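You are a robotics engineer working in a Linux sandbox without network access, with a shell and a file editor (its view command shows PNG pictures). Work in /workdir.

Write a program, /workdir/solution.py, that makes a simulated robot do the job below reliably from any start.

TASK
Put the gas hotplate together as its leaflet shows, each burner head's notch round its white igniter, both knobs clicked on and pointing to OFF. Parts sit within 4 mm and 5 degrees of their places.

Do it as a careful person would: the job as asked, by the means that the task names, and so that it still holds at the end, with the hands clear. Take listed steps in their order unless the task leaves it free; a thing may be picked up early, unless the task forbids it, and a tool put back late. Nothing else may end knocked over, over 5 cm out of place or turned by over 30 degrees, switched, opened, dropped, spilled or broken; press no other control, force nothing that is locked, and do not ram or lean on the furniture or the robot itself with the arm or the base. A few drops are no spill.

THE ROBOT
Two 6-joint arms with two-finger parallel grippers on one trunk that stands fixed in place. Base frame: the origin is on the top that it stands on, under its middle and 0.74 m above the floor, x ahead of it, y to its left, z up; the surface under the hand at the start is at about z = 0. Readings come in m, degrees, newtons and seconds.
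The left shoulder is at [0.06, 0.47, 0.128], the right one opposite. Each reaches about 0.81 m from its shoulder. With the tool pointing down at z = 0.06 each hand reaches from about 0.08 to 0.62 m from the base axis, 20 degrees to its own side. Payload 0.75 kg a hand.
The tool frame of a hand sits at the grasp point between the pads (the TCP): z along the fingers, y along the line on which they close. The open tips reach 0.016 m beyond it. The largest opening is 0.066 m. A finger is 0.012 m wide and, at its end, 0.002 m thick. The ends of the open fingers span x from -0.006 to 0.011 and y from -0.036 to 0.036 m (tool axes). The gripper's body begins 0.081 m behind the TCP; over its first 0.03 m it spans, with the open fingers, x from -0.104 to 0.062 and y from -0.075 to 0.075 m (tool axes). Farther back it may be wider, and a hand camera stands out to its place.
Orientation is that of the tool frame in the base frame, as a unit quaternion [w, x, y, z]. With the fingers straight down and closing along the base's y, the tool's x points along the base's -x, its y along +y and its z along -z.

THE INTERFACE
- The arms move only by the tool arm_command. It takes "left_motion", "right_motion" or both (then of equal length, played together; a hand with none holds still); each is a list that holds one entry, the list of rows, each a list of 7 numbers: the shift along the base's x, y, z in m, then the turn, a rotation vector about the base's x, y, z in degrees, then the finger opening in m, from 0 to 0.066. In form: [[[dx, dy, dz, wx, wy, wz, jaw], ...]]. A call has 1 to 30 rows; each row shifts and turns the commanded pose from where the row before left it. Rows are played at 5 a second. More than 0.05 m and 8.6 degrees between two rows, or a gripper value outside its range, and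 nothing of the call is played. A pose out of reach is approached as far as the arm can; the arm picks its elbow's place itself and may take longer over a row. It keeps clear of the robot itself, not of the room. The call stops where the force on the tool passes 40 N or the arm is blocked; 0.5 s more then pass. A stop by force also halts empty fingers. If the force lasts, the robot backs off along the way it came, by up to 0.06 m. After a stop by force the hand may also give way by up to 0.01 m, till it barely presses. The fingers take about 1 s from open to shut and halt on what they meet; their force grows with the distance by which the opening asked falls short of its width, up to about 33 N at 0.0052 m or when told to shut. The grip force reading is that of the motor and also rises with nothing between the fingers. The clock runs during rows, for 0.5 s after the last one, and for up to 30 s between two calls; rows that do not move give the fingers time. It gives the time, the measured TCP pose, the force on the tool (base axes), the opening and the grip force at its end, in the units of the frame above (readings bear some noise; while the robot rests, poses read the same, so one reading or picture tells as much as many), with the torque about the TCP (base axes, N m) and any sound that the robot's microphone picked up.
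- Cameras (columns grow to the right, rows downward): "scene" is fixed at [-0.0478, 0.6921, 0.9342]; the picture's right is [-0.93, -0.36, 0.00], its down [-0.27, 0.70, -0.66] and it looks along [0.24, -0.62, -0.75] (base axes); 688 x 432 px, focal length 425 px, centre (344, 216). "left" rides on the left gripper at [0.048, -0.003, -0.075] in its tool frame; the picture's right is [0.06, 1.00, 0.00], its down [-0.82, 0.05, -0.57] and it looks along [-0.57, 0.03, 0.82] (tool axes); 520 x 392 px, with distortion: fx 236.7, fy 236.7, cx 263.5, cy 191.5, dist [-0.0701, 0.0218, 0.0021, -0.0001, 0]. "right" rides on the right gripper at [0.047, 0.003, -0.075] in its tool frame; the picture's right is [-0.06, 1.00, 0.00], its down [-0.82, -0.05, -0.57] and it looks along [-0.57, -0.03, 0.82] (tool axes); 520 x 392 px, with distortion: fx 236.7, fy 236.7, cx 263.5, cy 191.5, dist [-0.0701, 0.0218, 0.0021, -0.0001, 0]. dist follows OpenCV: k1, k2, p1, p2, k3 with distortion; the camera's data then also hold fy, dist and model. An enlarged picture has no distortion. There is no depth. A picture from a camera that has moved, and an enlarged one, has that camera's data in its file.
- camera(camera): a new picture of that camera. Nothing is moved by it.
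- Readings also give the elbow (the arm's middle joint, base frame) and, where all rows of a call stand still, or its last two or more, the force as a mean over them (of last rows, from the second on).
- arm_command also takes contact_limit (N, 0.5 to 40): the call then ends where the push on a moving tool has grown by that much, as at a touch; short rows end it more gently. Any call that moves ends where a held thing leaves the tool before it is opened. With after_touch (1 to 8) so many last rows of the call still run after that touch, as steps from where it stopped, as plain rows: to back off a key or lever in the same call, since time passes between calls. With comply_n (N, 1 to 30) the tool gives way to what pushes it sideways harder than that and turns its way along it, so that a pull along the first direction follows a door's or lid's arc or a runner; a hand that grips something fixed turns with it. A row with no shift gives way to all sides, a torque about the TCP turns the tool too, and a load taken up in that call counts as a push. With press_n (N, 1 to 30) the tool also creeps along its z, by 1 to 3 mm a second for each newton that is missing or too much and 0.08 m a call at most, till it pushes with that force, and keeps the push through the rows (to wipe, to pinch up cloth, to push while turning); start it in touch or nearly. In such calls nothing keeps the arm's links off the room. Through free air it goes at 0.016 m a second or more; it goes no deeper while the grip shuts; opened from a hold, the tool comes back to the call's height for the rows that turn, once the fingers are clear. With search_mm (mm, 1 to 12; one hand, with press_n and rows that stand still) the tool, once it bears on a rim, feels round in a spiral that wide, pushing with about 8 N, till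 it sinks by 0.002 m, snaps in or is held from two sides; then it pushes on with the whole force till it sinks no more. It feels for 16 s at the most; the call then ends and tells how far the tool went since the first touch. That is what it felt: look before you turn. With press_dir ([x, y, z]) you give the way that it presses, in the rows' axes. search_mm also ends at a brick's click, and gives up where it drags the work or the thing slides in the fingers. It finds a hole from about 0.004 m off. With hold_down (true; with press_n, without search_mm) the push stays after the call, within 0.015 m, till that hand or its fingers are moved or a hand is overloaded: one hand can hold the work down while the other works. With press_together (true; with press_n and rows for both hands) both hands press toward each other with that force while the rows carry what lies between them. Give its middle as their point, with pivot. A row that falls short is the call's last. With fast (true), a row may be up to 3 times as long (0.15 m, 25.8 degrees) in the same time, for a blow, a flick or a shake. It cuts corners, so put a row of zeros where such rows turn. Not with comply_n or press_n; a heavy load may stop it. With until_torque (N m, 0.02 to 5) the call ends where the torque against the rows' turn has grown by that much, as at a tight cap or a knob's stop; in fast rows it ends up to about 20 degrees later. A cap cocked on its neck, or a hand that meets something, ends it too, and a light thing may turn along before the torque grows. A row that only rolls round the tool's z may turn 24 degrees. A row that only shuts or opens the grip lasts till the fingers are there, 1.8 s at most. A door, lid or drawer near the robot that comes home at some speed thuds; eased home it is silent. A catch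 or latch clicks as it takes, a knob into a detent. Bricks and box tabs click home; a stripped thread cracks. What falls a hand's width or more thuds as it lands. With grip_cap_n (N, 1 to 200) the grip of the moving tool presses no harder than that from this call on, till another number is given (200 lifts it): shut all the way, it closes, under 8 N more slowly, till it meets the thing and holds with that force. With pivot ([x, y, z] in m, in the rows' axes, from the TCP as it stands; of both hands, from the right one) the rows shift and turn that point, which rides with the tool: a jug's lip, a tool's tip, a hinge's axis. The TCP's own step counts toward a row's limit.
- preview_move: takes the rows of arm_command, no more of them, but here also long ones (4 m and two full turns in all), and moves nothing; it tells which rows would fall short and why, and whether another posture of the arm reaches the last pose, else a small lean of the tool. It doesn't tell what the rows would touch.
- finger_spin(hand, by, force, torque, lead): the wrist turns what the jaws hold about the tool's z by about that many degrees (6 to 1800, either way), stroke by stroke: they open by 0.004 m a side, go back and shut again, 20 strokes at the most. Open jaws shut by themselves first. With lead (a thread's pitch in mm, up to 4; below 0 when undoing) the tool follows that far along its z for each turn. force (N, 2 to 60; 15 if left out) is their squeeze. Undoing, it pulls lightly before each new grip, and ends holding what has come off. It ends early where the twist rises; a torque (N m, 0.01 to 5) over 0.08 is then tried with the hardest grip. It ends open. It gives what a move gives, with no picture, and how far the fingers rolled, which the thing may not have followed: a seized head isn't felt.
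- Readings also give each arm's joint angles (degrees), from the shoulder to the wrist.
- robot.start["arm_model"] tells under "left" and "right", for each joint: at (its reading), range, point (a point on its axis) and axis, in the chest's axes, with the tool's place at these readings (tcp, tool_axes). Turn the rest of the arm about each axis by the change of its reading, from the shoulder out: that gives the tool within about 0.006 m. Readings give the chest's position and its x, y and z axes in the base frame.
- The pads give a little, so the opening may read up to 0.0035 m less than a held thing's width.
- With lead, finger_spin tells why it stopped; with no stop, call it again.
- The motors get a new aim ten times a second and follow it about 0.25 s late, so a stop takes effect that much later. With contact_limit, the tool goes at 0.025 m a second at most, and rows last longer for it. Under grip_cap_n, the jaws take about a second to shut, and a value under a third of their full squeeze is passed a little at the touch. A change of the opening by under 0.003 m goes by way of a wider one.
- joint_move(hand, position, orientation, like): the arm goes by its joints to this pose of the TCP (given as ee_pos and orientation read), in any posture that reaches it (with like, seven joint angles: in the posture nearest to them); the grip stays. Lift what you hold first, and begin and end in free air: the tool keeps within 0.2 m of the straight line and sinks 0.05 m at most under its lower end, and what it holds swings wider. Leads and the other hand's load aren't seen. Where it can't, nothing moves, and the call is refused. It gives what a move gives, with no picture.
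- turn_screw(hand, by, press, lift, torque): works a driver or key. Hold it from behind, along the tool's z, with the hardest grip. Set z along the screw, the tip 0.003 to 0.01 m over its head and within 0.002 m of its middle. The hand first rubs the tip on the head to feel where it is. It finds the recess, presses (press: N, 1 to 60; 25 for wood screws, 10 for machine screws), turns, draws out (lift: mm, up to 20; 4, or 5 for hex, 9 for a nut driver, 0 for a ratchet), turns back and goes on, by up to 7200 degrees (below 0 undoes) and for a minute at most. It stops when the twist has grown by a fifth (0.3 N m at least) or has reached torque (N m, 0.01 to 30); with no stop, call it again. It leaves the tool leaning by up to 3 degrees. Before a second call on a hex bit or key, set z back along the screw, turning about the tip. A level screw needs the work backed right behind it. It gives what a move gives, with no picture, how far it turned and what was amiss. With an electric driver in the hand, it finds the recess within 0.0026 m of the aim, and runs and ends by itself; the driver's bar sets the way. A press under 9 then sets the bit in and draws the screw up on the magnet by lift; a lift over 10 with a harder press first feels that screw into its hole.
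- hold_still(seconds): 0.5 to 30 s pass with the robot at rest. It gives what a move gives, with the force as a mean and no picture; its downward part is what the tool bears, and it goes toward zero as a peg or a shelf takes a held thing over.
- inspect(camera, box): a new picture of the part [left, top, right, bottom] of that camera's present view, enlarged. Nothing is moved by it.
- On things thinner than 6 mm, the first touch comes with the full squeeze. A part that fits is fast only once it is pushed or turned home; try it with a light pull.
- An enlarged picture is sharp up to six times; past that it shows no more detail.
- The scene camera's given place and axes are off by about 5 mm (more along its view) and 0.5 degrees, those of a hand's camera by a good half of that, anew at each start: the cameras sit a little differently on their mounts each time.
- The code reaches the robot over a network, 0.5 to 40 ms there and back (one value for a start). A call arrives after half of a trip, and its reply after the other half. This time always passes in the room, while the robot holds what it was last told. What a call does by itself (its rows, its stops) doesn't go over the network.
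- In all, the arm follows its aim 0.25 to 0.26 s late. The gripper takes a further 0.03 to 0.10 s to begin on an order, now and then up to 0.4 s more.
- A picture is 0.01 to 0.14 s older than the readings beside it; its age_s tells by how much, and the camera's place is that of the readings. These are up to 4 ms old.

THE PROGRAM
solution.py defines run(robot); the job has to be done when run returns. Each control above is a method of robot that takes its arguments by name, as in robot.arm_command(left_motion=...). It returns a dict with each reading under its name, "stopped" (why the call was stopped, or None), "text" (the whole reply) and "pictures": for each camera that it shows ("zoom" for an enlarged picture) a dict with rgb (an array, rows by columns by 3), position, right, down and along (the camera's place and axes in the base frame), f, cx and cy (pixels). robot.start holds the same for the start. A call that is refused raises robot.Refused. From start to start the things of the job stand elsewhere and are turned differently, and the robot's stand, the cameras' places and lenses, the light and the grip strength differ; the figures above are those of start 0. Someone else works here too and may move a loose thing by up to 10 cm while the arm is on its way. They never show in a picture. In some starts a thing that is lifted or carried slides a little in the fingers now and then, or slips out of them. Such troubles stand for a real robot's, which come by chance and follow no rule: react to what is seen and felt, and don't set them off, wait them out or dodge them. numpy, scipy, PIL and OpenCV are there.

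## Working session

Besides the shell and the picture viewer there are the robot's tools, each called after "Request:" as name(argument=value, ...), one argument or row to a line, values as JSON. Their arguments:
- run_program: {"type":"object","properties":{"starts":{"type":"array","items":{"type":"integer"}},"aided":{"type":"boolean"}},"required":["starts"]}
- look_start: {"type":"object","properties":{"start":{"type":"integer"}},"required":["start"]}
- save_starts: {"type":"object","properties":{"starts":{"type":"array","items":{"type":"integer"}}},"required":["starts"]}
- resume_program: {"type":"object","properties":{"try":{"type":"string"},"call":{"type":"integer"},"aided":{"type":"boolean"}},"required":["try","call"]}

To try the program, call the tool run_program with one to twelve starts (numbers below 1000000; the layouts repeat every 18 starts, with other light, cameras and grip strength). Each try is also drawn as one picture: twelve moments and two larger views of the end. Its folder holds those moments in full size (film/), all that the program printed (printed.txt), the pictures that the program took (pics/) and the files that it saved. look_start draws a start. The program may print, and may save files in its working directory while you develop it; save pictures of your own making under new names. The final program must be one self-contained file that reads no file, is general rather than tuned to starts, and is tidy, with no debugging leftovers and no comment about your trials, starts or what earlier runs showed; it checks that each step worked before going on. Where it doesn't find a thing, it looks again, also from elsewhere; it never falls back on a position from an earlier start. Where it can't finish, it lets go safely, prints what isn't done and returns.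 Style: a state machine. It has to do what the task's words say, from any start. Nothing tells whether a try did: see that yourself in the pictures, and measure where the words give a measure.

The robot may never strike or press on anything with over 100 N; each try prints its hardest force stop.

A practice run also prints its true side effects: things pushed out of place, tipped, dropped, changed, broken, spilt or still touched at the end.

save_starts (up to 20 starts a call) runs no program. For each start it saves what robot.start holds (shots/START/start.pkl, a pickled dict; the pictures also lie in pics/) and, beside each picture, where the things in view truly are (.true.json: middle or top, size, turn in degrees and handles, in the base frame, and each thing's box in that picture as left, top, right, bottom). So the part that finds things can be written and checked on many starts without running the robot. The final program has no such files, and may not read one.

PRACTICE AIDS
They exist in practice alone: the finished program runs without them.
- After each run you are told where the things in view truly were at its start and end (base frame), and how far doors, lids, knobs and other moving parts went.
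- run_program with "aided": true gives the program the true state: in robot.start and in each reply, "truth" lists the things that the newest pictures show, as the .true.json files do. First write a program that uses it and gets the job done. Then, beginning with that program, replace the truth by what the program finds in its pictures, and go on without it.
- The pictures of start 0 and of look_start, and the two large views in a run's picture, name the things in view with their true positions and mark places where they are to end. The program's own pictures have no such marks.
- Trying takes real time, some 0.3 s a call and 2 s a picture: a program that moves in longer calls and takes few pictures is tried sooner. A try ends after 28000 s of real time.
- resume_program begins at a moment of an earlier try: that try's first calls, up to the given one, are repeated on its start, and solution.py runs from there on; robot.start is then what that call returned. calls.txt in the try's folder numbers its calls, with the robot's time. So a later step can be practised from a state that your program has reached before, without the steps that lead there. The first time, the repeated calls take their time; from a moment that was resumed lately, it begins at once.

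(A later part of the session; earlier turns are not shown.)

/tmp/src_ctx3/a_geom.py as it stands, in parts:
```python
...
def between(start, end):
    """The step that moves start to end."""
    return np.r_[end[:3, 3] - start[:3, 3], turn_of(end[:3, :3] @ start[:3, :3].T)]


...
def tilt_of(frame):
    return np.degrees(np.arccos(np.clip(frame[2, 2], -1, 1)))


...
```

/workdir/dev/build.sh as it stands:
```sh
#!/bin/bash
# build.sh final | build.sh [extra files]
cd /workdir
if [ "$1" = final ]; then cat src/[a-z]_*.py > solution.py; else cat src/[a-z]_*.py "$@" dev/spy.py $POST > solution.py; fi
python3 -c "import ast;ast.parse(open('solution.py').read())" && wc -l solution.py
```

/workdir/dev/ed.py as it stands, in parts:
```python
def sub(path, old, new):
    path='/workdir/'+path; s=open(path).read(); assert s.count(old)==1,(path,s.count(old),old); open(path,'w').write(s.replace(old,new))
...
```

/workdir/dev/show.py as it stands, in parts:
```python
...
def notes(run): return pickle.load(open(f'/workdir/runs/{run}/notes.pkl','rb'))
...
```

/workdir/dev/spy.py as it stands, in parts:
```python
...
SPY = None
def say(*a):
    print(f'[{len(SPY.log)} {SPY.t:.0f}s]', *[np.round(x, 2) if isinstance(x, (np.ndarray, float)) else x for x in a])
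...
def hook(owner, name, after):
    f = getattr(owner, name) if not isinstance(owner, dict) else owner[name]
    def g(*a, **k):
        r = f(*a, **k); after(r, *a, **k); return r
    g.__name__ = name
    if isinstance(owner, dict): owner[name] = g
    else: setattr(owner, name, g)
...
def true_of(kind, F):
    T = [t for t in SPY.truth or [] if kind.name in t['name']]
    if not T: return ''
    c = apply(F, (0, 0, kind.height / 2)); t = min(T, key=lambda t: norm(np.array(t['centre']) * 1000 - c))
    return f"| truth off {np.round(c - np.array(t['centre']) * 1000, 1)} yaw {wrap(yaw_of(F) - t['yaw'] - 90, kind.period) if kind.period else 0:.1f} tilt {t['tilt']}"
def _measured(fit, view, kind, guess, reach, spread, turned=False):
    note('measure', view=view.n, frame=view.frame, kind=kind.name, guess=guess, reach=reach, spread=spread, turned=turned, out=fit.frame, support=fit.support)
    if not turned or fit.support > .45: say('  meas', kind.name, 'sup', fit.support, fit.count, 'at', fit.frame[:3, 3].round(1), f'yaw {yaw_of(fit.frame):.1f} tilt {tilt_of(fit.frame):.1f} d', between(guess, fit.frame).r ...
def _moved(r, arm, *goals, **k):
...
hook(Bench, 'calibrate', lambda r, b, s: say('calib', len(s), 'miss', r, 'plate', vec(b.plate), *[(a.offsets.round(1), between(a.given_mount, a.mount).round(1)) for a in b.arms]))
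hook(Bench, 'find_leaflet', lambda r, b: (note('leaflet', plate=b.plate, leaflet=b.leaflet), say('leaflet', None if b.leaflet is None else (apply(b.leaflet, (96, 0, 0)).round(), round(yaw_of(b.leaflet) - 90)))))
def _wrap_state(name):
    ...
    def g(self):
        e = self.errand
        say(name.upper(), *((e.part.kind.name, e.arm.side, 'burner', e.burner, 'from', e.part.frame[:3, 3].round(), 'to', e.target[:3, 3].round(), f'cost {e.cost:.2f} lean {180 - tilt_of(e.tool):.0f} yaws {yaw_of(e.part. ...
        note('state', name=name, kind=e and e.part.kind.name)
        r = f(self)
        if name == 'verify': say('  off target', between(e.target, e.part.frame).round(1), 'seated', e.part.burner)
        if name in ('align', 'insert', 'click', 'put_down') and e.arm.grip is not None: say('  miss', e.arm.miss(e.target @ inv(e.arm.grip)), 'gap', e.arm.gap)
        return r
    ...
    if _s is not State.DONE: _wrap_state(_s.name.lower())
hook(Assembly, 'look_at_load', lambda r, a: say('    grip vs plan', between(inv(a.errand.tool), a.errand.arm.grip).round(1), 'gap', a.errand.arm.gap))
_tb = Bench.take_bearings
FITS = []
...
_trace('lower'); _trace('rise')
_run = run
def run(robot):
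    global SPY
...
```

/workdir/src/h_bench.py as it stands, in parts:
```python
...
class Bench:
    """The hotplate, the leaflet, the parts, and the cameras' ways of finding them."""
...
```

```bash
cd /workdir; cat src/g_find.py src/i_plan.py
```

```text
# --------------------------------------------------------------------------
# Finding and measuring things
# --------------------------------------------------------------------------

WORKTOP = np.array([[-80.0, -720.0], [800.0, 720.0]])
LYING = (10, 10, 2, 0.3, 0.3, 6)    # spread of a pose that rests on a level
LOOSE = (4, 4, 4, 4, 4, 4)          # spread of a pose that may be askew


class Overhead:
    """A view redrawn as seen square to a plane, in which to search for outlines that lie flat."""

    def __init__(self, view, grain, plane, low, high):
        self.view, self.grain, self.plane, self.fields = view, grain, plane, {}
        self.grid = np.dstack(np.meshgrid(*[np.arange(a, b, grain, dtype=np.float32)
                                            for a, b in zip(low, high)]))
        scale = view.scale_at(view.on_level(view.size / 2, plane[2, 3])[0])
        self.tone = cv2.GaussianBlur(view.tone, (0, 0), max(0.4 * grain * scale, 0.3))

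    @classmethod
    def of_worktop(cls, view, grain):
        seen = view.on_level(block((0, view.size[0]), (0, view.size[1]), (0,))[:, :2], 0)
        seen = np.vstack([seen, view.on_level(view.project(seen), 110)])[:, :2]
        low = np.clip(seen.min(0), WORKTOP[0], WORKTOP[1] - 50)
        return cls(view, grain, np.eye(4), low, np.clip(seen.max(0), low + 50, WORKTOP[1]))

    def field(self, z):
        if z not in self.fields:
            view = self.view
            pixels = view.project_plane(self.plane @ pose((0, 0, z)), self.grid)
            field = edge_field(view.sample(self.tone, pixels))
            self.fields[z] = field * view.free(pixels)[..., None]
        return self.fields[z]

    def search(self, plan, level, yaws, least, count):
        """Up to count (score, pose) of an outline that stands on a level, best first."""
        plan = np.vstack(plan)
        best = np.full(self.grid.shape[:2], -1, np.float32)
        best_yaw = np.zeros_like(best)
        for yaw in yaws:
            rot, score = turn(z=yaw)[:2, :2], 0
            for z in np.unique(plan[:, 2]):
                edges = plan[plan[:, 2] == z]
                normals = (edges[:, 3:5] @ rot.T)[:, ::-1] * [1, -1]
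                score += len(edges) / len(plan) * match(
                    self.field(level + z), edges[:, :2] @ rot.T / self.grain, normals)
            score = cv2.GaussianBlur(score, (0, 0), 0.7)
            best_yaw[score > best] = yaw
            best = np.maximum(best, score)
        found = []
        while len(found) < count and best.max() > least:
            _, score, _, (col, row) = cv2.minMaxLoc(best)
            place = pose((*self.grid[row, col], level), turn(z=best_yaw[row, col]))
            found.append((score, self.plane @ place))
            cv2.circle(best, (col, row), int(np.abs(plan[:, :2]).max() / self.grain), -1, -1)
        return found


def search_askew(view, kind, near, reach):
    """Poses, the likeliest first, in which a part may lie at any slant and height near a place."""
    grain = min(kind.radius / 15, 2.4)
    half = np.full(2, reach + kind.radius)
    yaws = range(0, 90, 5) if kind is GRATE else (0,)
    found = []
    for slant in range(0, 34 if kind is GRATE else 56, 11):
        for bearing in np.linspace(0, 360, max(slant // 2, 1), endpoint=False):
            plane = pose((*near[:2], 50), turn(z=bearing) @ turn(y=slant))
            overhead = Overhead(view, grain, plane, -half, half)
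            depth = 50 + 0.7 * reach * np.sin(np.radians(slant))
            for level in np.arange(-depth, depth, 13).round():
                found += overhead.search(kind.plan, level, yaws, 0.15, 3)
    return [frame for _, frame in sorted(found, key=lambda entry: -entry[0])]


def around(kind, frame, margin):
    """Points that enclose a part."""
    return apply(frame, drum(kind.radius + margin, 0, kind.height))


def redness(view, frame):
    """The share of red where a knob's skirt would be."""
    pixels = view.project(apply(frame, circle(13, 12, 24)[:, :3]))
    red, green, blue = view.sample(view.rgb, pixels[None])[0].astype(float).T
    free = view.free(pixels)
    return np.sum((red > 1.9 * np.maximum(green, blue)) & free) / max(free.sum(), 1)


def facing(view, kind, frame):
    """The frame turned about its axis to where the part's marks show best."""
    marks = Shape([kind.marks], kind.shape.solid, [])
    width = max(0.6 * view.scale_at(frame[:3, 3]), 1.0)

    def score(turned):
        _, points, pixels, normals = view.outline(marks, turned)
        if not len(points):
            return 0.0
        offset, clarity = view.edges_across(pixels, normals, int(2 * width) + 1)
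        return (clarity * np.exp(-0.5 * (offset / width) ** 2)).max(1).sum()

    return max((frame @ pose(rot=turn(z=yaw)) for yaw in range(0, 360, 3)), key=score)


def measure(view, kind, guess, reach, spread, turned=False):
    """Fits a part that is within reach mm of a guess; if turned, it may point any way."""
    fits = []
    if not kind.period:
        spread = (*spread[:5], 0.01)
    for start in (guess, view.slide(kind.shape, guess, reach)[0]):
        middle = apply(start, (0, 0, kind.height / 2))
        level = apply(guess, (0, 0, kind.height / 2))[2]
        start = pose(view.on_level(view.project(middle), level)[0] - middle) @ start
        if turned and kind.marks is not None:
            centred = Fit([view], kind.shape, start, spread).frame
            start = facing(view, kind, centred)
        fits.append(Fit([view], kind.shape, start, spread))
    best = max(fits, key=lambda fit: fit.support).frame
    ray = best[:3, 3] - view.frame[:3, 3]
    for start in (guess, pose(-0.03 * ray) @ best, pose(0.03 * ray) @ best):
        fits.append(Fit([view], kind.shape, start, spread, slack=0.5))
    return max(fits, key=lambda fit: fit.support)


def measure_load(arm, kind):
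    """Measures how a part sits in a hand, where it may have slid or swung; gives the view."""
    view = arm.look(around(kind, arm.tool @ arm.grip, 8))
    fits = [measure(view, kind, arm.tool @ arm.grip, 8, LOOSE)]
    if fits[0].support < 0.75:
        pivot = pose(FINGERTIP - (0, 0, 3))
        for swing, slide in [(angle, 0) for angle in range(-60, 61, 10)] + [(0, 4), (0, 8)]:
            guess = arm.tool @ pivot @ pose((0, 0, slide), turn(y=swing)) @ inv(pivot) @ arm.grip
            fits.append(measure(view, kind, guess, 4, LOOSE))
    fit = max(fits, key=lambda fit: fit.support + 0.08 * (fit is fits[0]))
    if fit.support < 0.5:
        return None
    arm.grip = inv(arm.tool) @ fit.frame
    return view


def in_place(kind, frame, seat):
    """Whether a part's pose is that of its seat, with some room to spare."""
    off = frame[:3, 3] - seat[:3, 3]
    twist = wrap(yaw_of(frame) - yaw_of(seat), kind.period) if kind.period else 0
    return norm(off[:2]) < 3.3 and abs(off[2]) < 2.2 and np.hypot(tilt_of(frame), twist) < 4


def believable(view, kind, fit):
    """Whether a fit has found a part of this kind, seen well enough to be sure."""
    eye = view.frame[:3, 3] - fit.frame[:3, 3]
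    in_view = view.free(view.project(around(kind, fit.frame, 0))).mean()
    if fit.count < (60 if in_view > 0.6 else 200) or unit(eye)[2] < 0.55:
        return False
    return fit.support > 0.62 and (redness(view, fit.frame) > 0.5) == (kind is KNOB)


# --------------------------------------------------------------------------
# Choosing who takes which part where, and by which hold
# --------------------------------------------------------------------------

CRAMPED = 100    # cost of a hold at which a finger may brush something


@dataclass(eq=False)
class Errand:
    part: Part
    arm: Arm
    hold: Hold
    tool: np.ndarray      # the tool's pose in the part's frame
    target: np.ndarray    # the part's pose at the end
    burner: int           # 0 if the part is only put down for the next hand
    cost: float
    misses: int = 0       # times that the part has not gone in
    setbacks: int = 0
    fast: bool = False    # whether a knob has withstood a pull

    def gap_fits(self):
        """Whether the shut fingers are as far apart as the part is wide."""
        return max(self.hold.width - 6, 0.6) < self.arm.gap < self.hold.width + 5

    def clicked(self):
        heard = any(sound in self.arm.sounds for sound in ("snap", "click"))
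        return self.part.kind is KNOB and bool(self.burner) and (heard or self.fast)

    def askew(self):
        """Degrees by which the part has tipped in the fingers."""
        return tilt_of(self.tool @ self.arm.grip)

    def goal(self):
        """The tool's pose at the end; a part that has tipped far is left to right itself."""
        return self.target @ (inv(self.arm.grip) if self.askew() < 15 else self.tool)

    def has_worsened(self, bench):
        """Whether the hold is much harder to take, as the part now lies, than was reckoned."""
        now = awkwardness(bench, self.arm, self.part, self.hold, self.part.frame @ self.tool)
        return now > self.cost + CRAMPED / 2 and not self.clicked()


def awkwardness(bench, arm, part, hold, tool):
    """How cramped the arm and the open hand are at a pose; infinite if it is impossible."""
    if norm(tool[:2, 3] - arm.shoulder[:2]) > 760:
        return np.inf
    room = arm.room(tool)
    if room < 5 or arm.room(raised(tool, 70)) < 2.5:
        return np.inf
    points = apply(tool, hand_points(hold.opening))
    clear = bench.clearance(points, part)
    if clear < -3 or points[:, 2].min() < 1:
        return np.inf
    slope = abs(abs(np.degrees(np.arcsin(tool[2, 1]))) - hold.cant)
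    mishaps = sum(norm(between(tool, mishap)) < 25 for mishap in bench.mishaps)
    return (10 / min(room, 25) + (10 / (min(clear, 25) + 2) if clear > 1 else CRAMPED + 1 - clear)
            + abs(arm.posture(tool)[5]) / 600 + (slope / 15) ** 2 + 1.5 * mishaps)


def plan_errand(bench, arm, part, target, burner, leans):
    """The easiest way for an arm to take a part to a pose, or None."""
    kind, errands = part.kind, []
    angles = np.arange(0, 360, kind.step)
    period = kind.period if burner or kind is GRATE else 0
    for lean in leans:
        for hold in kind.holds:
            taking, leaving = (
                np.array([awkwardness(bench, arm, part, hold, frame @ hold.tool(angle, lean))
                          for angle in angles]) for frame in (part.frame, target))
            if kind is HEAD and burner:    # the camera has to see the notch
                leaving += np.where(np.abs(wrap(angles)) > 50, np.inf, np.abs(wrap(angles)) / 200)
            costs = taking[:, None] + leaving + abs(lean) / 20
            if period:
                costs[(angles[:, None] - angles) % period > 0] = np.inf
            first, last = np.unravel_index(costs.argmin(), costs.shape)
            errands.append(Errand(part, arm, hold, hold.tool(angles[first], lean),
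                                  target @ pose(rot=turn(z=angles[last] - angles[first])),
                                  burner, costs.min()))
    return easiest(errands)


def easiest(errands):
    return min((errand for errand in errands if errand and np.isfinite(errand.cost)),
               key=lambda errand: errand.cost, default=None)


def plan_seating(bench, part, burners):
    return easiest(plan_errand(bench, arm, part, bench.seat(part.kind, burner), burner, (0,))
                   for burner in burners for arm in bench.arms)


def first_roomy(errands):
    """The first errand that leaves the fingers room, or else the easiest of them all."""
    best = None
    for errand in errands:
        best = easiest([best, errand])
        if best and best.cost < CRAMPED:
            break
    return best


def free_spots(bench, part, arms):
    """The four roomiest places on the worktop that these arms all reach."""
    outline = np.vstack([part.kind.shape.edges[::3, :3], [(0, 0, 5)]])
    outline = np.vstack([outline * (scale, scale, 0.5) for scale in (1.05, 0.6)])
    grain = 1 if len(arms) > 1 else 3
    rated = []
    for at in block(range(84, 480, 6 * grain), range(-480, 481, 10 * grain), (0,)):
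        spot = pose(at, bench.plate[:3, :3])
        stretch = max(norm(at[:2] - arm.shoulder[:2]) for arm in arms)
        stretch -= norm(part.kind.holds[0].at[:2])
        away = norm(at - part.frame[:3, 3])
        if 230 < stretch < 560 and away > 30:
            clear = bench.clearance(apply(spot, outline), part)
            if clear > 8:
                rated.append((min(clear, 45) - max(stretch - 490, 0) / 6 - away / 500, spot))
    chosen = []
    for _, spot in sorted(rated, key=lambda entry: -entry[0]):
        if len(chosen) < 4 and all(norm(spot[:2, 3] - other[:2, 3]) > 22 for other in chosen):
            chosen.append(spot)
    return chosen


def plan_moving(bench, part, burners=()):
    """An errand that puts a part on the worktop, from where it can be taken to these burners."""
    arms, lying = bench.nearest_arms(part.frame[:3, 3]), part.frame
    spots = free_spots(bench, part, arms if burners else arms[:1])

    def by_way_of(spot, arm, leans):
        errand = plan_errand(bench, arm, part, spot, 0, leans)
        if errand and burners:
            part.frame = errand.target
            onward = plan_seating(bench, part, burners)
            part.frame = lying
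            errand.cost += onward.cost if onward else np.inf
        return errand

    return first_roomy(easiest(by_way_of(spot, arm, leans) for spot in spots)
                       for arm in arms for leans in ((0,), (10, -10, 20, -20), (30, -30, 40, -40)))


def neighbours(bench, frame, radius):
    """The parts within a radius of a pose, the uppermost first."""
    near = [part for part in bench.parts
            if norm(part.frame[:2, 3] - frame[:2, 3]) < radius + 0.7 * part.kind.radius]
    return sorted(near, key=lambda part: -part.frame[2, 3] - part.kind.height)


def options(bench, kind, burners):
    """Errands that help to get parts of a kind onto these burners, the most direct first."""
    later = LEAFLET_ORDER[LEAFLET_ORDER.index(kind) + 1:]
    for burner in burners:
        for part in neighbours(bench, bench.seat(kind, burner), 0.8 * kind.radius):
            if part.kind in later and part.frame[2, 3] > PLATE_HEIGHT / 2:
                yield plan_moving(bench, part)
                return
    loose = [part for part in bench.parts if part.kind is kind and not part.burner]
    loose = [part for part in loose if not part.lies_flat] or loose
    yield easiest(plan_seating(bench, part, burners) for part in loose)
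    yield easiest(plan_moving(bench, part, burners) for part in loose)
    for part in loose:
        if not part.lies_flat:
            yield plan_moving(bench, part)
        for place in (part.frame, bench.plate @ pose((-200, 0, 0))):
            for other in neighbours(bench, place, kind.radius + 60):
                if other is not part and not other.burner:
                    yield plan_moving(bench, other)
```

```bash
cd /workdir; cat src/h_bench.py; cat dev/plan_test.py
```

```text
# --------------------------------------------------------------------------
# What is known of the worktop
# --------------------------------------------------------------------------

AHEAD = [60, 0, 460, 300]    # the part of a hand's picture that the fingers leave fairly free


@dataclass(eq=False)
class Part:
    kind: Kind
    frame: np.ndarray
    burner: int = 0    # 1 or -1 once it sits on the left or the right burner

    @property
    def lies_flat(self):
        """Whether it lies level on the worktop."""
        return self.frame[2, 3] < 6 and tilt_of(self.frame) < 5


class Bench:
    """The hotplate, the leaflet, the parts, and the cameras' ways of finding them."""

    def __init__(self, robot):
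        self.robot = robot
        self.arms = [Arm(robot, side) for side in ("left", "right")]
        self.lens = robot.start["pictures"]["scene"]
        self.scene_frame = camera_frame(self.lens)
        self.plate = self.leaflet = None
        self.parts = []
        self.hints = []      # (kind, place) at which a lacking part may be
        self.mishaps = []    # poses of the tool at which something went wrong

    def scene(self, points=None):
        """The scene camera's view, enlarged on some points."""
        box = box_round(View(self.lens, self.scene_frame), points)
        picture = self.robot.inspect(camera="scene", box=box)["pictures"]["zoom"]
        view = View(picture, self.scene_frame)
        for arm in self.arms:
            view.hide(arm.hulls(), np.eye(4))
        return view

    def clearance(self, points, but=None):
        """How far the points stay from everything but the worktop and one part."""
        things = [(part.kind.shape, part.frame) for part in self.parts if part is not but]
        things += [(PLATE, self.plate), (LEAFLET, self.leaflet)]
        distances = [shape.solid(*apply(inv(frame), points).T).min()
                     for shape, frame in things if frame is not None]
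        return min(stand_solid(*points.T).min(), *distances, 1000)

    def travel(self, arm, goal, load=None):
        """Takes the hand over a pose by the lowest way that keeps it and its load clear."""
        points = hand_points(arm.gap)
        if load:
            points = np.vstack([points, apply(arm.grip, load.kind.shape.edges[::3, :3]),
                                apply(arm.grip, np.vstack(load.kind.shape.hulls)[::3])])
        start, ways = arm.tool, []
        for level in (45, 70, 95, 110, 125, 160, 200):
            ends = [raised(end, max(level - apply(end, points)[:, 2].min(), 0))
                    for end in (start, goal)]
            for radius in (None, 480, 400, 300):
                way = [arm.drawn_in(end, np.inf) for end in ends]
                way[1:1] = [arm.drawn_in(end, radius) for end in ends if radius]
                if min(map(arm.room, way)) < 2:
                    continue
                path = arm.route(way, 25)[len(arm.route(way[:1], 25)) - 1:]
                swept = np.vstack([apply(arm.tool_at(joints), points) for joints in path])
                ways.append((self.clearance(swept, load), way))
                if ways[-1][0] > 18:
                    break
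            if ways and ways[-1][0] > 18:
                break
        if not ways or max(clear for clear, _ in ways) < 3:
            raise Trouble("no clear way for the hand")
        best = max(clear for clear, _ in ways)
        way = next(way for clear, way in ways if clear > min(best - 2, 18))
        for _ in range(4):
            if way[0][2, 3] - arm.tool[2, 3] > 5:
                arm.move(way[0])
        arm.move(*way[1:], speed=22 if load else 40)

    @staticmethod
    def station(arm, angle, radius, height, pitch):
        """A pose given round the arm's shoulder, the angle counting toward the other arm."""
        rot = turn(z=-np.sign(arm.shoulder[1]) * angle)
        return pose(np.r_[arm.shoulder[:2], height] + rot @ (radius, 0, 0),
                    rot @ turn(y=-pitch) @ TOOL_DOWN)

    def park(self, arm):
        """Takes the hand up and over to its own side."""
        arm.fix = np.eye(4)
        rest = self.station(arm, -25, 250, 190, 0)
        if norm(between(arm.tool, rest)) > 30:
            self.travel(arm, rest)

    def call_on(self, arm):
        """Gives an arm the worktop to itself, and opens its hand."""
        for other in self.arms:
            if other is not arm:
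                self.park(other)
        arm.fix, arm.jaw = np.eye(4), arm.OPEN

    def nearest_arms(self, point):
        return sorted(self.arms, key=lambda arm: norm(point[:2] - arm.shoulder[:2]))

    def lookouts(self):
        """Ways to look at the middle of the worktop: the scene camera, then each hand's."""
        yield self.scene
        for arm in self.arms:
            self.call_on(arm)
            self.travel(arm, self.station(arm, 60, 300, 300, 15))
            yield arm.look

    def hotplate(self):
        """The shape of the hotplate with the parts that sit on it."""
        return joined(PLATE, [(part.kind.shape, inv(self.plate) @ part.frame)
                              for part in self.parts if part.burner])

    def find_plate(self, look):
        """Searches a camera's view for the hotplate; tells whether it is found."""
        overhead = Overhead.of_worktop(look(), grain=3.5)
        for _, guess in overhead.search(PLATE_PLAN, PLATE_HEIGHT, range(0, 360, 2), 0.15, 2):
            fit = Fit([look(apply(guess, 1.08 * PLATE.hulls[0]))], self.hotplate(), guess,
                      (20, 20, 15, 3, 3, 5), slack=5)
            if fit.support > 0.5 and fit.count > 200:
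                self.move_plate(pose((*fit.frame[:2, 3], PLATE_HEIGHT), turn(z=yaw_of(fit.frame))))
                return True
        return False

    def move_plate(self, frame):
        for part in self.parts:
            if part.burner:
                part.frame = frame @ inv(self.plate) @ part.frame
        self.plate = frame

    def plate_has_moved(self):
        view, shape = self.scene(apply(self.plate, 1.1 * PLATE.hulls[0])), self.hotplate()
        fit = Fit([view], shape, self.plate, (10, 10, 1, 0.3, 0.3, 2), slack=4)
        shift = norm(between(self.plate, fit.frame)[:2])
        return fit.count > 250 and (fit.support < 0.4 or shift > 9)

    def find_leaflet(self, look):
        """Looks for the board behind the hotplate, so as to keep the hands off it."""
        view = look(apply(self.plate, block((80, 400), (-380, 380), (-62, 210))))
        view.hide(PLATE.hulls, self.plate)
        starts = []
        for x, y, yaw in block((130, 190), (-100, 0, 100), range(-9, 10, 3)):
            guess = self.plate @ pose((x, y, -PLATE_HEIGHT), turn(z=yaw))
            start, score = view.slide(LEAFLET, guess, 70)
            middle = apply(start, (76, 0, 132))
            starts.append((score, pose(view.on_level(view.project(middle), 132)[0] - middle) @ start))
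        starts.sort(key=lambda entry: -entry[0])
        fit = max((Fit([view], LEAFLET, start, (50, 50, 0.3, 0.03, 0.03, 8), slack=10)
                   for _, start in starts[:8]), key=lambda fit: fit.support)
        if fit.support > 0.45:
            self.leaflet = fit.frame
        return fit.support > 0.45

    def sight_fingers(self, arm):
        """Corrects the camera's place on the hand by where it sees the fingertips."""
        shifts = []
        for opening in (66, 45, 30):
            arm.set_jaw(opening)
            fingers = finger_shape(arm.gap)
            view = arm.look(apply(arm.tool, block((-8, 18), (-42, 42), (-8, 18))))
            view.frame = arm.given_mount
            view.hidden[:] = 0
            view.smooth = np.minimum(view.smooth, 230) / 5
            starts = [view.slide(fingers, pose(depth * view.frame[:3, 2]), 8)[0]
                      for depth in (-4, 0, 4)]
            fit = max((Fit([view], fingers, np.eye(4), (4, 4, 4, 0.1, 0.1, 0.3), start=start)
                       for start in starts), key=lambda fit: fit.support)
            if fit.support > 0.6:
                shifts.append(between(np.eye(4), fit.frame))
        arm.set_jaw(arm.OPEN)
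        if shifts:
            arm.mount = inv(moved(np.eye(4), np.median(shifts, axis=0))) @ arm.given_mount
        return bool(shifts)

    def aim(self, arm, target, distance, yaw, pitch):
        """Points a hand's camera at a place, if it can; yaw counts from straight out."""
        rot = turn(z=arm.outward(target) + yaw) @ turn(y=-pitch) @ TOOL_DOWN
        camera = pose(rot=rot) @ arm.mount
        goal = arm.drawn_in(pose(target - distance * camera[:3, 2] - camera[:3, 3], rot), np.inf)
        if arm.room(goal) < 2 or self.clearance(apply(goal, hand_points(arm.OPEN))) < 35:
            return False
        self.travel(arm, goal)
        return True

    def sight_plate(self, arm):
        """Views the hotplate from several postures; gives (arm, joints, hotplate in camera)."""
        side = np.sign(apply(inv(self.plate), arm.shoulder)[1])
        sightings, fingers_seen = [], False
        self.call_on(arm)
        for x, y, distance, yaw, pitch in (
                (-30, 30, 230, 50, -5), (-60, 0, 190, 55, -5), (-30, 60, 200, -70, -10),
                (-40, 60, 270, -10, 15), (-30, 80, 180, 0, -20), (-30, 70, 200, 120, -10),
                (-40, 70, 220, 80, 12)):
            if not self.aim(arm, apply(self.plate, (x, side * y, 0)), distance, side * yaw, pitch):
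                continue
            fingers_seen = fingers_seen or self.sight_fingers(arm)
            view = arm.look(box=AHEAD)
            fits = []
            for twist in (-4, 0, 4):
                start = view.slide(PLATE, self.plate @ pose(rot=turn(z=twist)), 45)[0]
                fits.append(Fit([view], PLATE, start, (20, 20, 20, 6, 6, 6), slack=5))
            fit = max(fits, key=lambda fit: fit.support)
            if fit.support > 0.6 and fit.count > 200:
                sightings.append((arm, arm.joints, inv(view.frame) @ fit.frame))
        self.park(arm)
        return sightings if fingers_seen else []

    def calibrate(self, sightings):
        """Solves for the joint offsets and the hotplate's pose; gives the mean miss in mm."""
        def unpack(values):
            plate = moved(self.plate, np.r_[values[:2], 0, 0, 0, values[2]])
            own = dict(zip(self.arms, values[3:].reshape(2, 12)))
            return (plate, {arm: own[arm][:6] for arm in own},
                    {arm: moved(np.eye(4), own[arm][6:]) @ arm.mount for arm in own})

        def misses(values):
            plate, offsets, mounts = unpack(values)
            return np.array([
                between(plate, arm.chain.forward(joints + offsets[arm])[0] @ mounts[arm] @ seen)
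                for arm, joints, seen in sightings])

        spread = np.r_[15, 15, 2, np.tile([2, 0.7, 0.7, 4, 4, 5, 0.2, 0.2, 0.2, 0.3, 0.3, 0.2], 2)]
        noise = np.array([0.5, 0.5, 0.5, 0.15, 0.15, 0.15])
        values = least_squares(lambda v: np.r_[(misses(v) / noise).ravel(), v / spread],
                               np.zeros(len(spread)), loss="soft_l1", f_scale=2).x
        miss = norm(misses(values)[:, :3], axis=1).mean()
        plate, offsets, mounts = unpack(values)
        self.move_plate(plate)
        for arm in self.arms:
            arm.offsets, arm.mount = offsets[arm], mounts[arm]
        return miss

    def correct_scene_camera(self):
        """Shifts and turns the scene camera so that it sees the hotplate where it is."""
        view, shape = self.scene(apply(self.plate, 1.15 * PLATE.hulls[0])), self.hotplate()
        start = view.slide(shape, self.plate, 35)[0]
        fit = Fit([view], shape, start, (20, 20, 15, 3, 3, 5), slack=5)

        def misses(step):
            placed = moved(self.scene_frame, step) @ inv(self.scene_frame) @ fit.frame
            return np.r_[between(self.plate, placed) / (1, 1, 1, 0.3, 0.3, 0.1),
                         step / (6, 6, 6, 0.5, 0.5, 0.5)]

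        if fit.support > 0.5:
            self.scene_frame = moved(self.scene_frame, least_squares(misses, np.zeros(6)).x)

    def lacking(self):
        return [kind for kind in LEAFLET_ORDER if sum(p.kind is kind for p in self.parts) < 2]

    def taken(self, kind, frame):
        """Whether something known is already where this part would be."""
        middle = apply(frame, (0, 0, kind.height / 2))
        fixtures = [(PLATE, self.plate)] + [(LEAFLET, self.leaflet)] * (self.leaflet is not None)
        if any(shape.solid(*apply(inv(place), middle)) < 3 for shape, place in fixtures):
            return True
        if any(norm(middle[:2] - arm.shoulder[:2]) < 90 for arm in self.arms):
            return True
        return any(norm(middle[:2] - part.frame[:2, 3]) < 0.6 * max(kind.radius, part.kind.radius)
                   for part in self.parts)

    def rests(self, kind, frame, within):
        """Whether a new part at this pose would lie on something, neither afloat nor sunk in."""
        if any(part.kind is kind and norm(part.frame[:3, 3] - frame[:3, 3]) < kind.height
               for part in self.parts):
            return False
        points = apply(frame, np.vstack([kind.shape.edges[::3, :3], *kind.shape.hulls]))
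        lowest = points[:, 2].min()
        return -within < lowest < 110 and abs(min(lowest, self.clearance(points))) < within

    def add(self, kind, frame):
        self.parts.append(Part(kind, frame))
        self.hints = [(hinted, place) for hinted, place in self.hints
                      if hinted is not kind or norm(place[:2] - frame[:2, 3]) > 60]

    def forget(self, part, place):
        """Takes a part for lost, to be looked for near a place."""
        if part in self.parts:
            self.parts.remove(part)
            self.hints.insert(0, (part.kind, place))

    def spot(self, arm):
        """Adds the parts that a hand sees lying on the worktop, each checked in a close view."""
        view = arm.look()
        view.hide(PLATE.hulls, self.plate)
        overhead = Overhead.of_worktop(view, grain=1.25)
        for kind in (PAN, GRATE, KNOB, HEAD, CAP):
            if kind not in self.lacking():
                continue
            yaws = range(0, 90, 3) if kind is GRATE else (0,)
            for _, guess in overhead.search(kind.plan, 0, yaws, 0.25, 4):
                if kind not in self.lacking() or self.taken(kind, guess):
                    continue
                if (redness(view, guess) > 0.5) != (kind is KNOB):
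                    continue
                close = arm.look(around(kind, guess, 20))
                fit = measure(close, kind, guess, 8, LYING, turned=True)
                if self.taken(kind, fit.frame):
                    continue
                if believable(close, kind, fit):
                    self.add(kind, fit.frame)
                elif fit.support > 0.75 and fit.count > 60:
                    self.hints.append((kind, fit.frame[:3, 3]))

    def spot_askew(self, arm, kind, near, reach=110):
        """Adds a part that a hand sees near a place, lying on or against something."""
        view = arm.look(drum(reach + kind.radius, 0, 90, near[:2]))
        guesses = []
        for guess in search_askew(view, kind, near, reach):
            if len(guesses) < 30 and self.rests(kind, guess, within=14):
                if sum(norm(guess[:3, 3] - other[:3, 3]) < 15 for other in guesses) < 6:
                    guesses.append(guess)
        fits = [measure(view, kind, guess, 5, LOOSE, turned=True) for guess in guesses]
        fits = [fit for fit in fits if fit.support > 0.5 and self.rests(kind, fit.frame, within=7)]
        for fit in sorted(fits, key=lambda fit: -fit.support * min(fit.count, 120))[:3]:
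            close = arm.look(around(kind, fit.frame, 15))
            fit = measure(close, kind, fit.frame, 3, LOOSE, turned=True)
            if believable(close, kind, fit) and self.rests(kind, fit.frame, within=5):
                self.add(kind, fit.frame)
                return

    def sweep(self, arm, stations):
        """Looks down on the worktop from some stations, as long as a part is lacking."""
        for station in stations:
            if self.lacking():
                self.call_on(arm)
                self.travel(arm, self.station(arm, *station))
                self.spot(arm)

    def circle_round(self, place, distance):
        """Takes the nearer hand's camera to up to three sides of a place, yielding at each."""
        arm, sides = self.nearest_arms(place)[0], 0
        self.call_on(arm)
        side = np.sign(arm.shoulder[1])
        for yaw, pitch in ((0, -15), (110, -10), (-70, -10), (55, -5), (-120, -15), (0, 12)):
            if sides < 3 and self.aim(arm, place, distance, side * yaw, pitch):
                sides += 1
                yield arm

    def follow_hints(self):
        """Looks closely at the places where a lacking part may be."""
        for _ in range(8):
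            self.hints = [hint for hint in self.hints if hint[0] in self.lacking()]
            if not self.hints:
                return
            (kind, place), known = self.hints.pop(0), len(self.parts)
            for arm in self.circle_round(np.r_[place[:2], 40], 240):
                self.spot(arm)
                if len(self.parts) == known:
                    self.spot_askew(arm, kind, place)
                if len(self.parts) > known:
                    break
            self.hints = [(hinted, other) for hinted, other in self.hints
                          if hinted is not kind or norm(other[:2] - place[:2]) > 40]

    def seated(self, kind, burner):
        return next((p for p in self.parts if p.kind is kind and p.burner == burner), None)

    def seat(self, kind, burner):
        """The pose in which a part belongs; a cap goes by its head."""
        seat = self.plate @ pose((kind.seat[0], burner * BURNER_Y, kind.seat[1]))
        if kind is CAP and self.seated(HEAD, burner):
            seat[:2, 3] = apply(self.seated(HEAD, burner).frame, (0, 0, HEAD.height))[:2]
        return seat

    def take_bearings(self, arm, views):
        """Corrects the arm by where the hotplate shows in its views; tells whether it does."""
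        shape = self.hotplate()
        starts = (self.plate, views[0].slide(shape, self.plate, 12)[0])
        fit = max((Fit(views, shape, self.plate, (5, 5, 5, 0.1, 0.1, 0.5), start=start)
                   for start in starts), key=lambda fit: fit.support)
        if fit.support < 0.5 or fit.count < 60:
            return False
        arm.fix = self.plate @ inv(fit.frame) @ arm.fix
        return True

    def misplaced(self, burner):
        """The parts of a burner that most views of it do not show in their places."""
        parts = [self.seated(kind, burner) for kind in reversed(LEAFLET_ORDER)]
        votes = {part: 0 for part in parts if part}
        middle = apply(self.plate, (-20, burner * BURNER_Y, 10))
        for arm in self.circle_round(middle, 190) if votes else ():
            if not self.take_bearings(arm, [arm.look(box=AHEAD)]):
                continue
            for count, part in enumerate(votes):
                view = arm.look(around(part.kind, part.frame, 8))
                for above in list(votes)[:count]:
                    view.hide(above.kind.shape.hulls, above.frame, margin=0.5)
                fit = measure(view, part.kind, part.frame, 2, (2, 2, 1, 1, 1, 3))
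                if fit.count > 50:
                    right = in_place(part.kind, fit.frame, self.seat(part.kind, burner))
                    votes[part] += 1 if right and fit.support > 0.5 else -1
        return [part for part, vote in votes.items() if vote < 0]


from core import *
import sys,time
KIND={'drip pan':PAN,'burner head':HEAD,'burner cap':CAP,'small grate':GRATE,'red knob':KNOB}
def things(s):
    T={}
    for c in('scene','left','right'):
        for t in json.load(open(f'../shots/{s}/pics/000_{c}.true.json'))['things']: T[(t['name'],*t['centre'])]=t
    return list(T.values())
def setup(s):
    class R: start=pickle.load(open(f'../shots/{s}/start.pkl','rb'))
    A=Assembly(R); b=A.bench
    for t in things(s):
        F=pose((t['centre'][0]*1000,t['centre'][1]*1000,0),turn(z=t['yaw']+90))
        if 'gas' in t['name']: b.plate=F@pose((21.5,0,62))
        elif 'leaf' in t['name']: b.leaflet=F@pose((-96.5,0,0))
        elif t['name'] in KIND: b.parts.append(Part(KIND[t['name']],F))
    return A,b
def move(arm,*g,**k): arm.joints=arm.route(g)[-1]; arm.last=g
Arm.move=move
if __name__=='__main__':
  for s in map(int,sys.argv[1:]):
    A,b=setup(s); t=time.time(); out=[]
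    try:
      for a in b.arms: b.park(a)
      while A.choose() is State.APPROACH:
        e=A.errand; a=e.arm
        for o in b.arms:
            if o is not a: b.park(o)
        a.gap=66; b.travel(a,raised(e.part.frame@e.tool,70)); a.move(raised(e.part.frame@e.tool,25)); a.grip=inv(e.tool); a.gap=e.hold.width
        b.travel(a,e.target@e.tool,e.part); z=(a.tool@a.grip)[2,3]; n=len(a.last); a.grip=None; a.gap=66; a.move(raised(e.target@e.tool,55))
        e.part.frame=e.target; e.part.burner=e.burner
        out.append(f"{e.part.kind.name.split()[-1][0]}{a.side[0].upper()}{e.burner or tuple(map(int,e.target[:2,3]))} c{e.cost:.1f} z{z:.0f}{'v'*(n>1)}"+(f' lean{180-tilt_of(e.tool):.0f}' if tilt_of(e.tool)<179 else ''))
    except Trouble as x: out.append('TROUBLE '+str(x))
    print(s,len(b.parts),sum(bool(p.burner) for p in b.parts),f'{time.time()-t:.0f}s',' | '.join(out))
```

```bash
cd /workdir/dev; cat ed.py core.py p.sh; python3 - <<'E'
from ed import *
p='spy.py'
sub(p,"hook(Bench, 'find_leaflet', lambda r, b: (","hook(Bench, 'find_leaflet', lambda r, b, look: (")
sub(p,"hook(Assembly, 'look_at_load', lambda r, a: say","hook(Assembly, 'look_at_load', lambda r, a, **k: say")
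sub(p,"""        r = f(self)
        if name == 'verify'""","""        try: r = f(self)
        except Trouble: raise
        except Exception:
            print(traceback.format_exc()); raise
        if name == 'verify'""")
sub(p,"""    if not turned or fit.support > .45: say(""","""    if QUIET: return
    if not turned or fit.support > .45: say(""")
sub(p,"""_run = run
""","""QUIET = []
def _quiet(owner, name, tell):
    f = owner[name] if isinstance(owner, dict) else getattr(owner, name)
    def g(*a, **k):
        QUIET.append(1); n = len(SPY.notes); t = time.process_time()
        try: r = f(*a, **k)
        finally: QUIET.pop()
        tell(r, [m for m in SPY.notes[n:] if m['what'] == 'measure'], time.process_time() - t, *a, **k); return r
    if isinstance(owner, dict): owner[name] = g
    else: setattr(owner, name, g)
_quiet(globals(), 'measure_load', lambda r, M, t, arm, kind: say('  load', kind.name, bool(r), 'sup', M[0]['support'], max(m['support'] for m in M), len(M), 'at', (arm.tool @ arm.grip)[:3, 3].round(1), 'd', between(M[0]['guess'], arm.tool @ arm.grip).round(1), true_of(kind, arm.tool @ arm.grip)))
_quiet(Bench, 'spot_askew', lambda r, M, t, b, arm, kind, near: say('  askew', kind.name, 'near', np.round(near), len(M), 'best', max([m['support'] for m in M] + [0.0]), f'cpu {t:.0f}'))
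hook(Bench, 'add', lambda r, b, kind, F: say('  ADD', kind.name, F[:3, 3].round(1), f'tilt {tilt_of(F):.0f}', true_of(kind, F)))
_phm = Bench.plate_has_moved
def _plate_has_moved(b):
    FITS.clear(); r = _phm(b); f = FITS[-1]
    say('  plate moved', r, 'sup', f.support, f.count, between(b.plate, f.frame)); return r
Bench.plate_has_moved = _plate_has_moved
_run = run
""")
sub('plan_test.py',"Arm.move=move\n","Arm.move=move\nBench.plate_has_moved=lambda b: False\n")
E
cd ..; dev/build.sh; awk 'length>100{print FILENAME": "FNR": "length}' src/*.py; cd dev; (time python3 plan_test.py 0 1 2 3 4 5 6 7 8) > /tmp/pa.txt 2>&1 & cd /workdir/dev; python3 plan_test.py 9 10 11 12 13 14 15 16 17 > /tmp/pb.txt 2>&1; wait; cat /tmp/pa.txt /tmp/pb.txt
```

```text
def sub(path, old, new):
    path='/workdir/'+path; s=open(path).read(); assert s.count(old)==1,(path,s.count(old),old); open(path,'w').write(s.replace(old,new))
def span(path, first, until, new):
    """replace from `first` up to (not including) `until` (None: the end)"""
    path='/workdir/'+path; s=open(path).read(); assert s.count(first)==1,(path,s.count(first),first); i=s.index(first); j=len(s) if until is None else s.index(until,i+1); open(path,'w').write(s[:i]+new+s[j:])
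import glob
for _f in sorted(glob.glob('/workdir/src/[a-z]_*.py')): exec(compile(open(_f).read(),_f,'exec'))
from data import *
def draw(view,items,scale=2):
    im=cv2.resize(view.rgb[:,:,::-1],None,fx=scale,fy=scale,interpolation=cv2.INTER_CUBIC)
    m=cv2.resize(view.hidden,im.shape[1::-1],interpolation=cv2.INTER_NEAREST)
    cv2.drawContours(im,cv2.findContours(m,cv2.RETR_LIST,cv2.CHAIN_APPROX_NONE)[0],-1,(255,128,0),1)
    for shape,frame in items:
        _,P,px,n=view.outline(shape,frame)
        if len(P)==0: continue
        off,cl=view.edges_across(px,n,4)
        w=max(.8,.15*view.scale_at(frame[:3,3]))
        ok=(cl*np.exp(-.5*(off/w)**2)).max(1)>.25
        for p,o in zip(px,ok): cv2.circle(im,tuple(np.round(((p+.5)*scale-.5)*8).astype(int)),8 if scale>1.2 else 5,(0,255,0) if o else (255,0,255),-1,cv2.LINE_AA,3)
    return im
def bundle(build,dims,obs,fixed=(),iters=8,w0=3,sd=2.0):
    """obs: list of [view, frame]"""
    keys=[k for k in dims if k not in fixed]; d0=dict(dims)
    for it in range(iters):
        sh=build(dims); shs=[build({**dims,k:dims[k]+1e-4}) for k in keys]
        K=len(keys); A=np.eye(K)/sd**2; b=np.array([d0[k]-dims[k] for k in keys])/sd**2; back=[]; sup=[]
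        for o in obs:
            v,F=o; idx,P,px,n=v.outline(sh,F)
            width=max(.8,w0*0.7**it)
            off,cl=v.edges_across(px,n,int(2.5*width)+2)
            f=Fit.__new__(Fit); f.frame=F
            rows,miss,w,hit=f._equations((v,P,px,n,off,cl,width)); sup.append(hit.mean())
            eye=apply(inv(F),v.frame[:3,3])
            D=np.array([np.sum(((s.contour(eye)[0][idx]-P)@F[:3,:3].T)*rows[:,:3],1)/1e-4 for s in shs]).T
            U=rows.T@(rows*w[:,None])+np.eye(6)*.01; W=rows.T@(D*w[:,None]); g=rows.T@(w*miss)
            Ui=inv(U); A+=D.T@(D*w[:,None])-W.T@Ui@W; b+=D.T@(w*miss)-W.T@Ui@g; back.append((Ui,W,g))
        x=np.linalg.solve(A,b)
        for k,dx in zip(keys,x): dims[k]+=dx
        for o,(Ui,W,g) in zip(obs,back): o[1]=moved(o[1],Ui@(g-W@x))
    s=np.sqrt(np.diag(inv(A)))
    print(' '.join(f'{k}={dims[k]:.2f}({e:.2f})' for k,e in zip(keys,s)),'support',np.round(sup,2) if len(sup)<12 else np.mean(sup))
    return build(dims)
from mont import mont
#!/bin/bash
# p.sh run from to : compact print of calls from..to
awk -v a=${2:-0} -v b=${3:-99999} '{ if (match($0,/^\[[0-9]+/)) n=substr($0,2,RLENGTH-1)+0; if (n>=a && n<=b) print }' /workdir/runs/$1/printed.txt | sed -E 's/ [0-9]+s\]/]/; s/ +/ /g; s/\[ /[/g; s/ \]/]/g; s/burner (head|cap)/\1/; s/drip //; s/truth off/T/' | cut -c1-${W:-210}
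2113 solution.py
src/h_bench.py: 150: 102
Traceback (most recent call last):
  File "/workdir/dev/plan_test.py", line 25, in <module>
    while A.choose() is State.APPROACH:
          ~~~~~~~~^^
  File "/workdir/src/j_states.py", line 102, in choose
    if bench.plate_has_moved():
       ~~~~~~~~~~~~~~~~~~~~~^^
  File "/workdir/src/h_bench.py", line 136, in plate_has_moved
    view, shape = self.scene(apply(self.plate, 1.1 * PLATE.hulls[0])), self.hotplate()
                  ~~~~~~~~~~^^^^^^^^^^^^^^^^^^^^^^^^^^^^^^^^^^^^^^^^^
  File "/workdir/src/h_bench.py", line 36, in scene
    picture = self.robot.inspect(camera="scene", box=box)["pictures"]["zoom"]
              ^^^^^^^^^^^^^^^^^^
AttributeError: type object 'R' has no attribute 'inspect'

real	0m0.868s
user	0m0.659s
sys	0m0.073s
Traceback (most recent call last):
  File "/workdir/dev/plan_test.py", line 25, in <module>
    while A.choose() is State.APPROACH:
          ~~~~~~~~^^
  File "/workdir/src/j_states.py", line 102, in choose
    if bench.plate_has_moved():
       ~~~~~~~~~~~~~~~~~~~~~^^
  File "/workdir/src/h_bench.py", line 136, in plate_has_moved
    view, shape = self.scene(apply(self.plate, 1.1 * PLATE.hulls[0])), self.hotplate()
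                  ~~~~~~~~~~^^^^^^^^^^^^^^^^^^^^^^^^^^^^^^^^^^^^^^^^^
  File "/workdir/src/h_bench.py", line 36, in scene
    picture = self.robot.inspect(camera="scene", box=box)["pictures"]["zoom"]
              ^^^^^^^^^^^^^^^^^^
AttributeError: type object 'R' has no attribute 'inspect'Traceback (most recent call last):
  File "<stdin>", line 3, in <module>
  File "/workdir/dev/ed.py", line 2, in sub
    path='/workdir/'+path; s=open(path).read(); assert s.count(old)==1,(path,s.count(old),old); open(path,'w').write(s.replace(old,new))
                             ~~~~^^^^^^
FileNotFoundError: [Errno 2] No such file or directory: '/workdir/spy.py'
```

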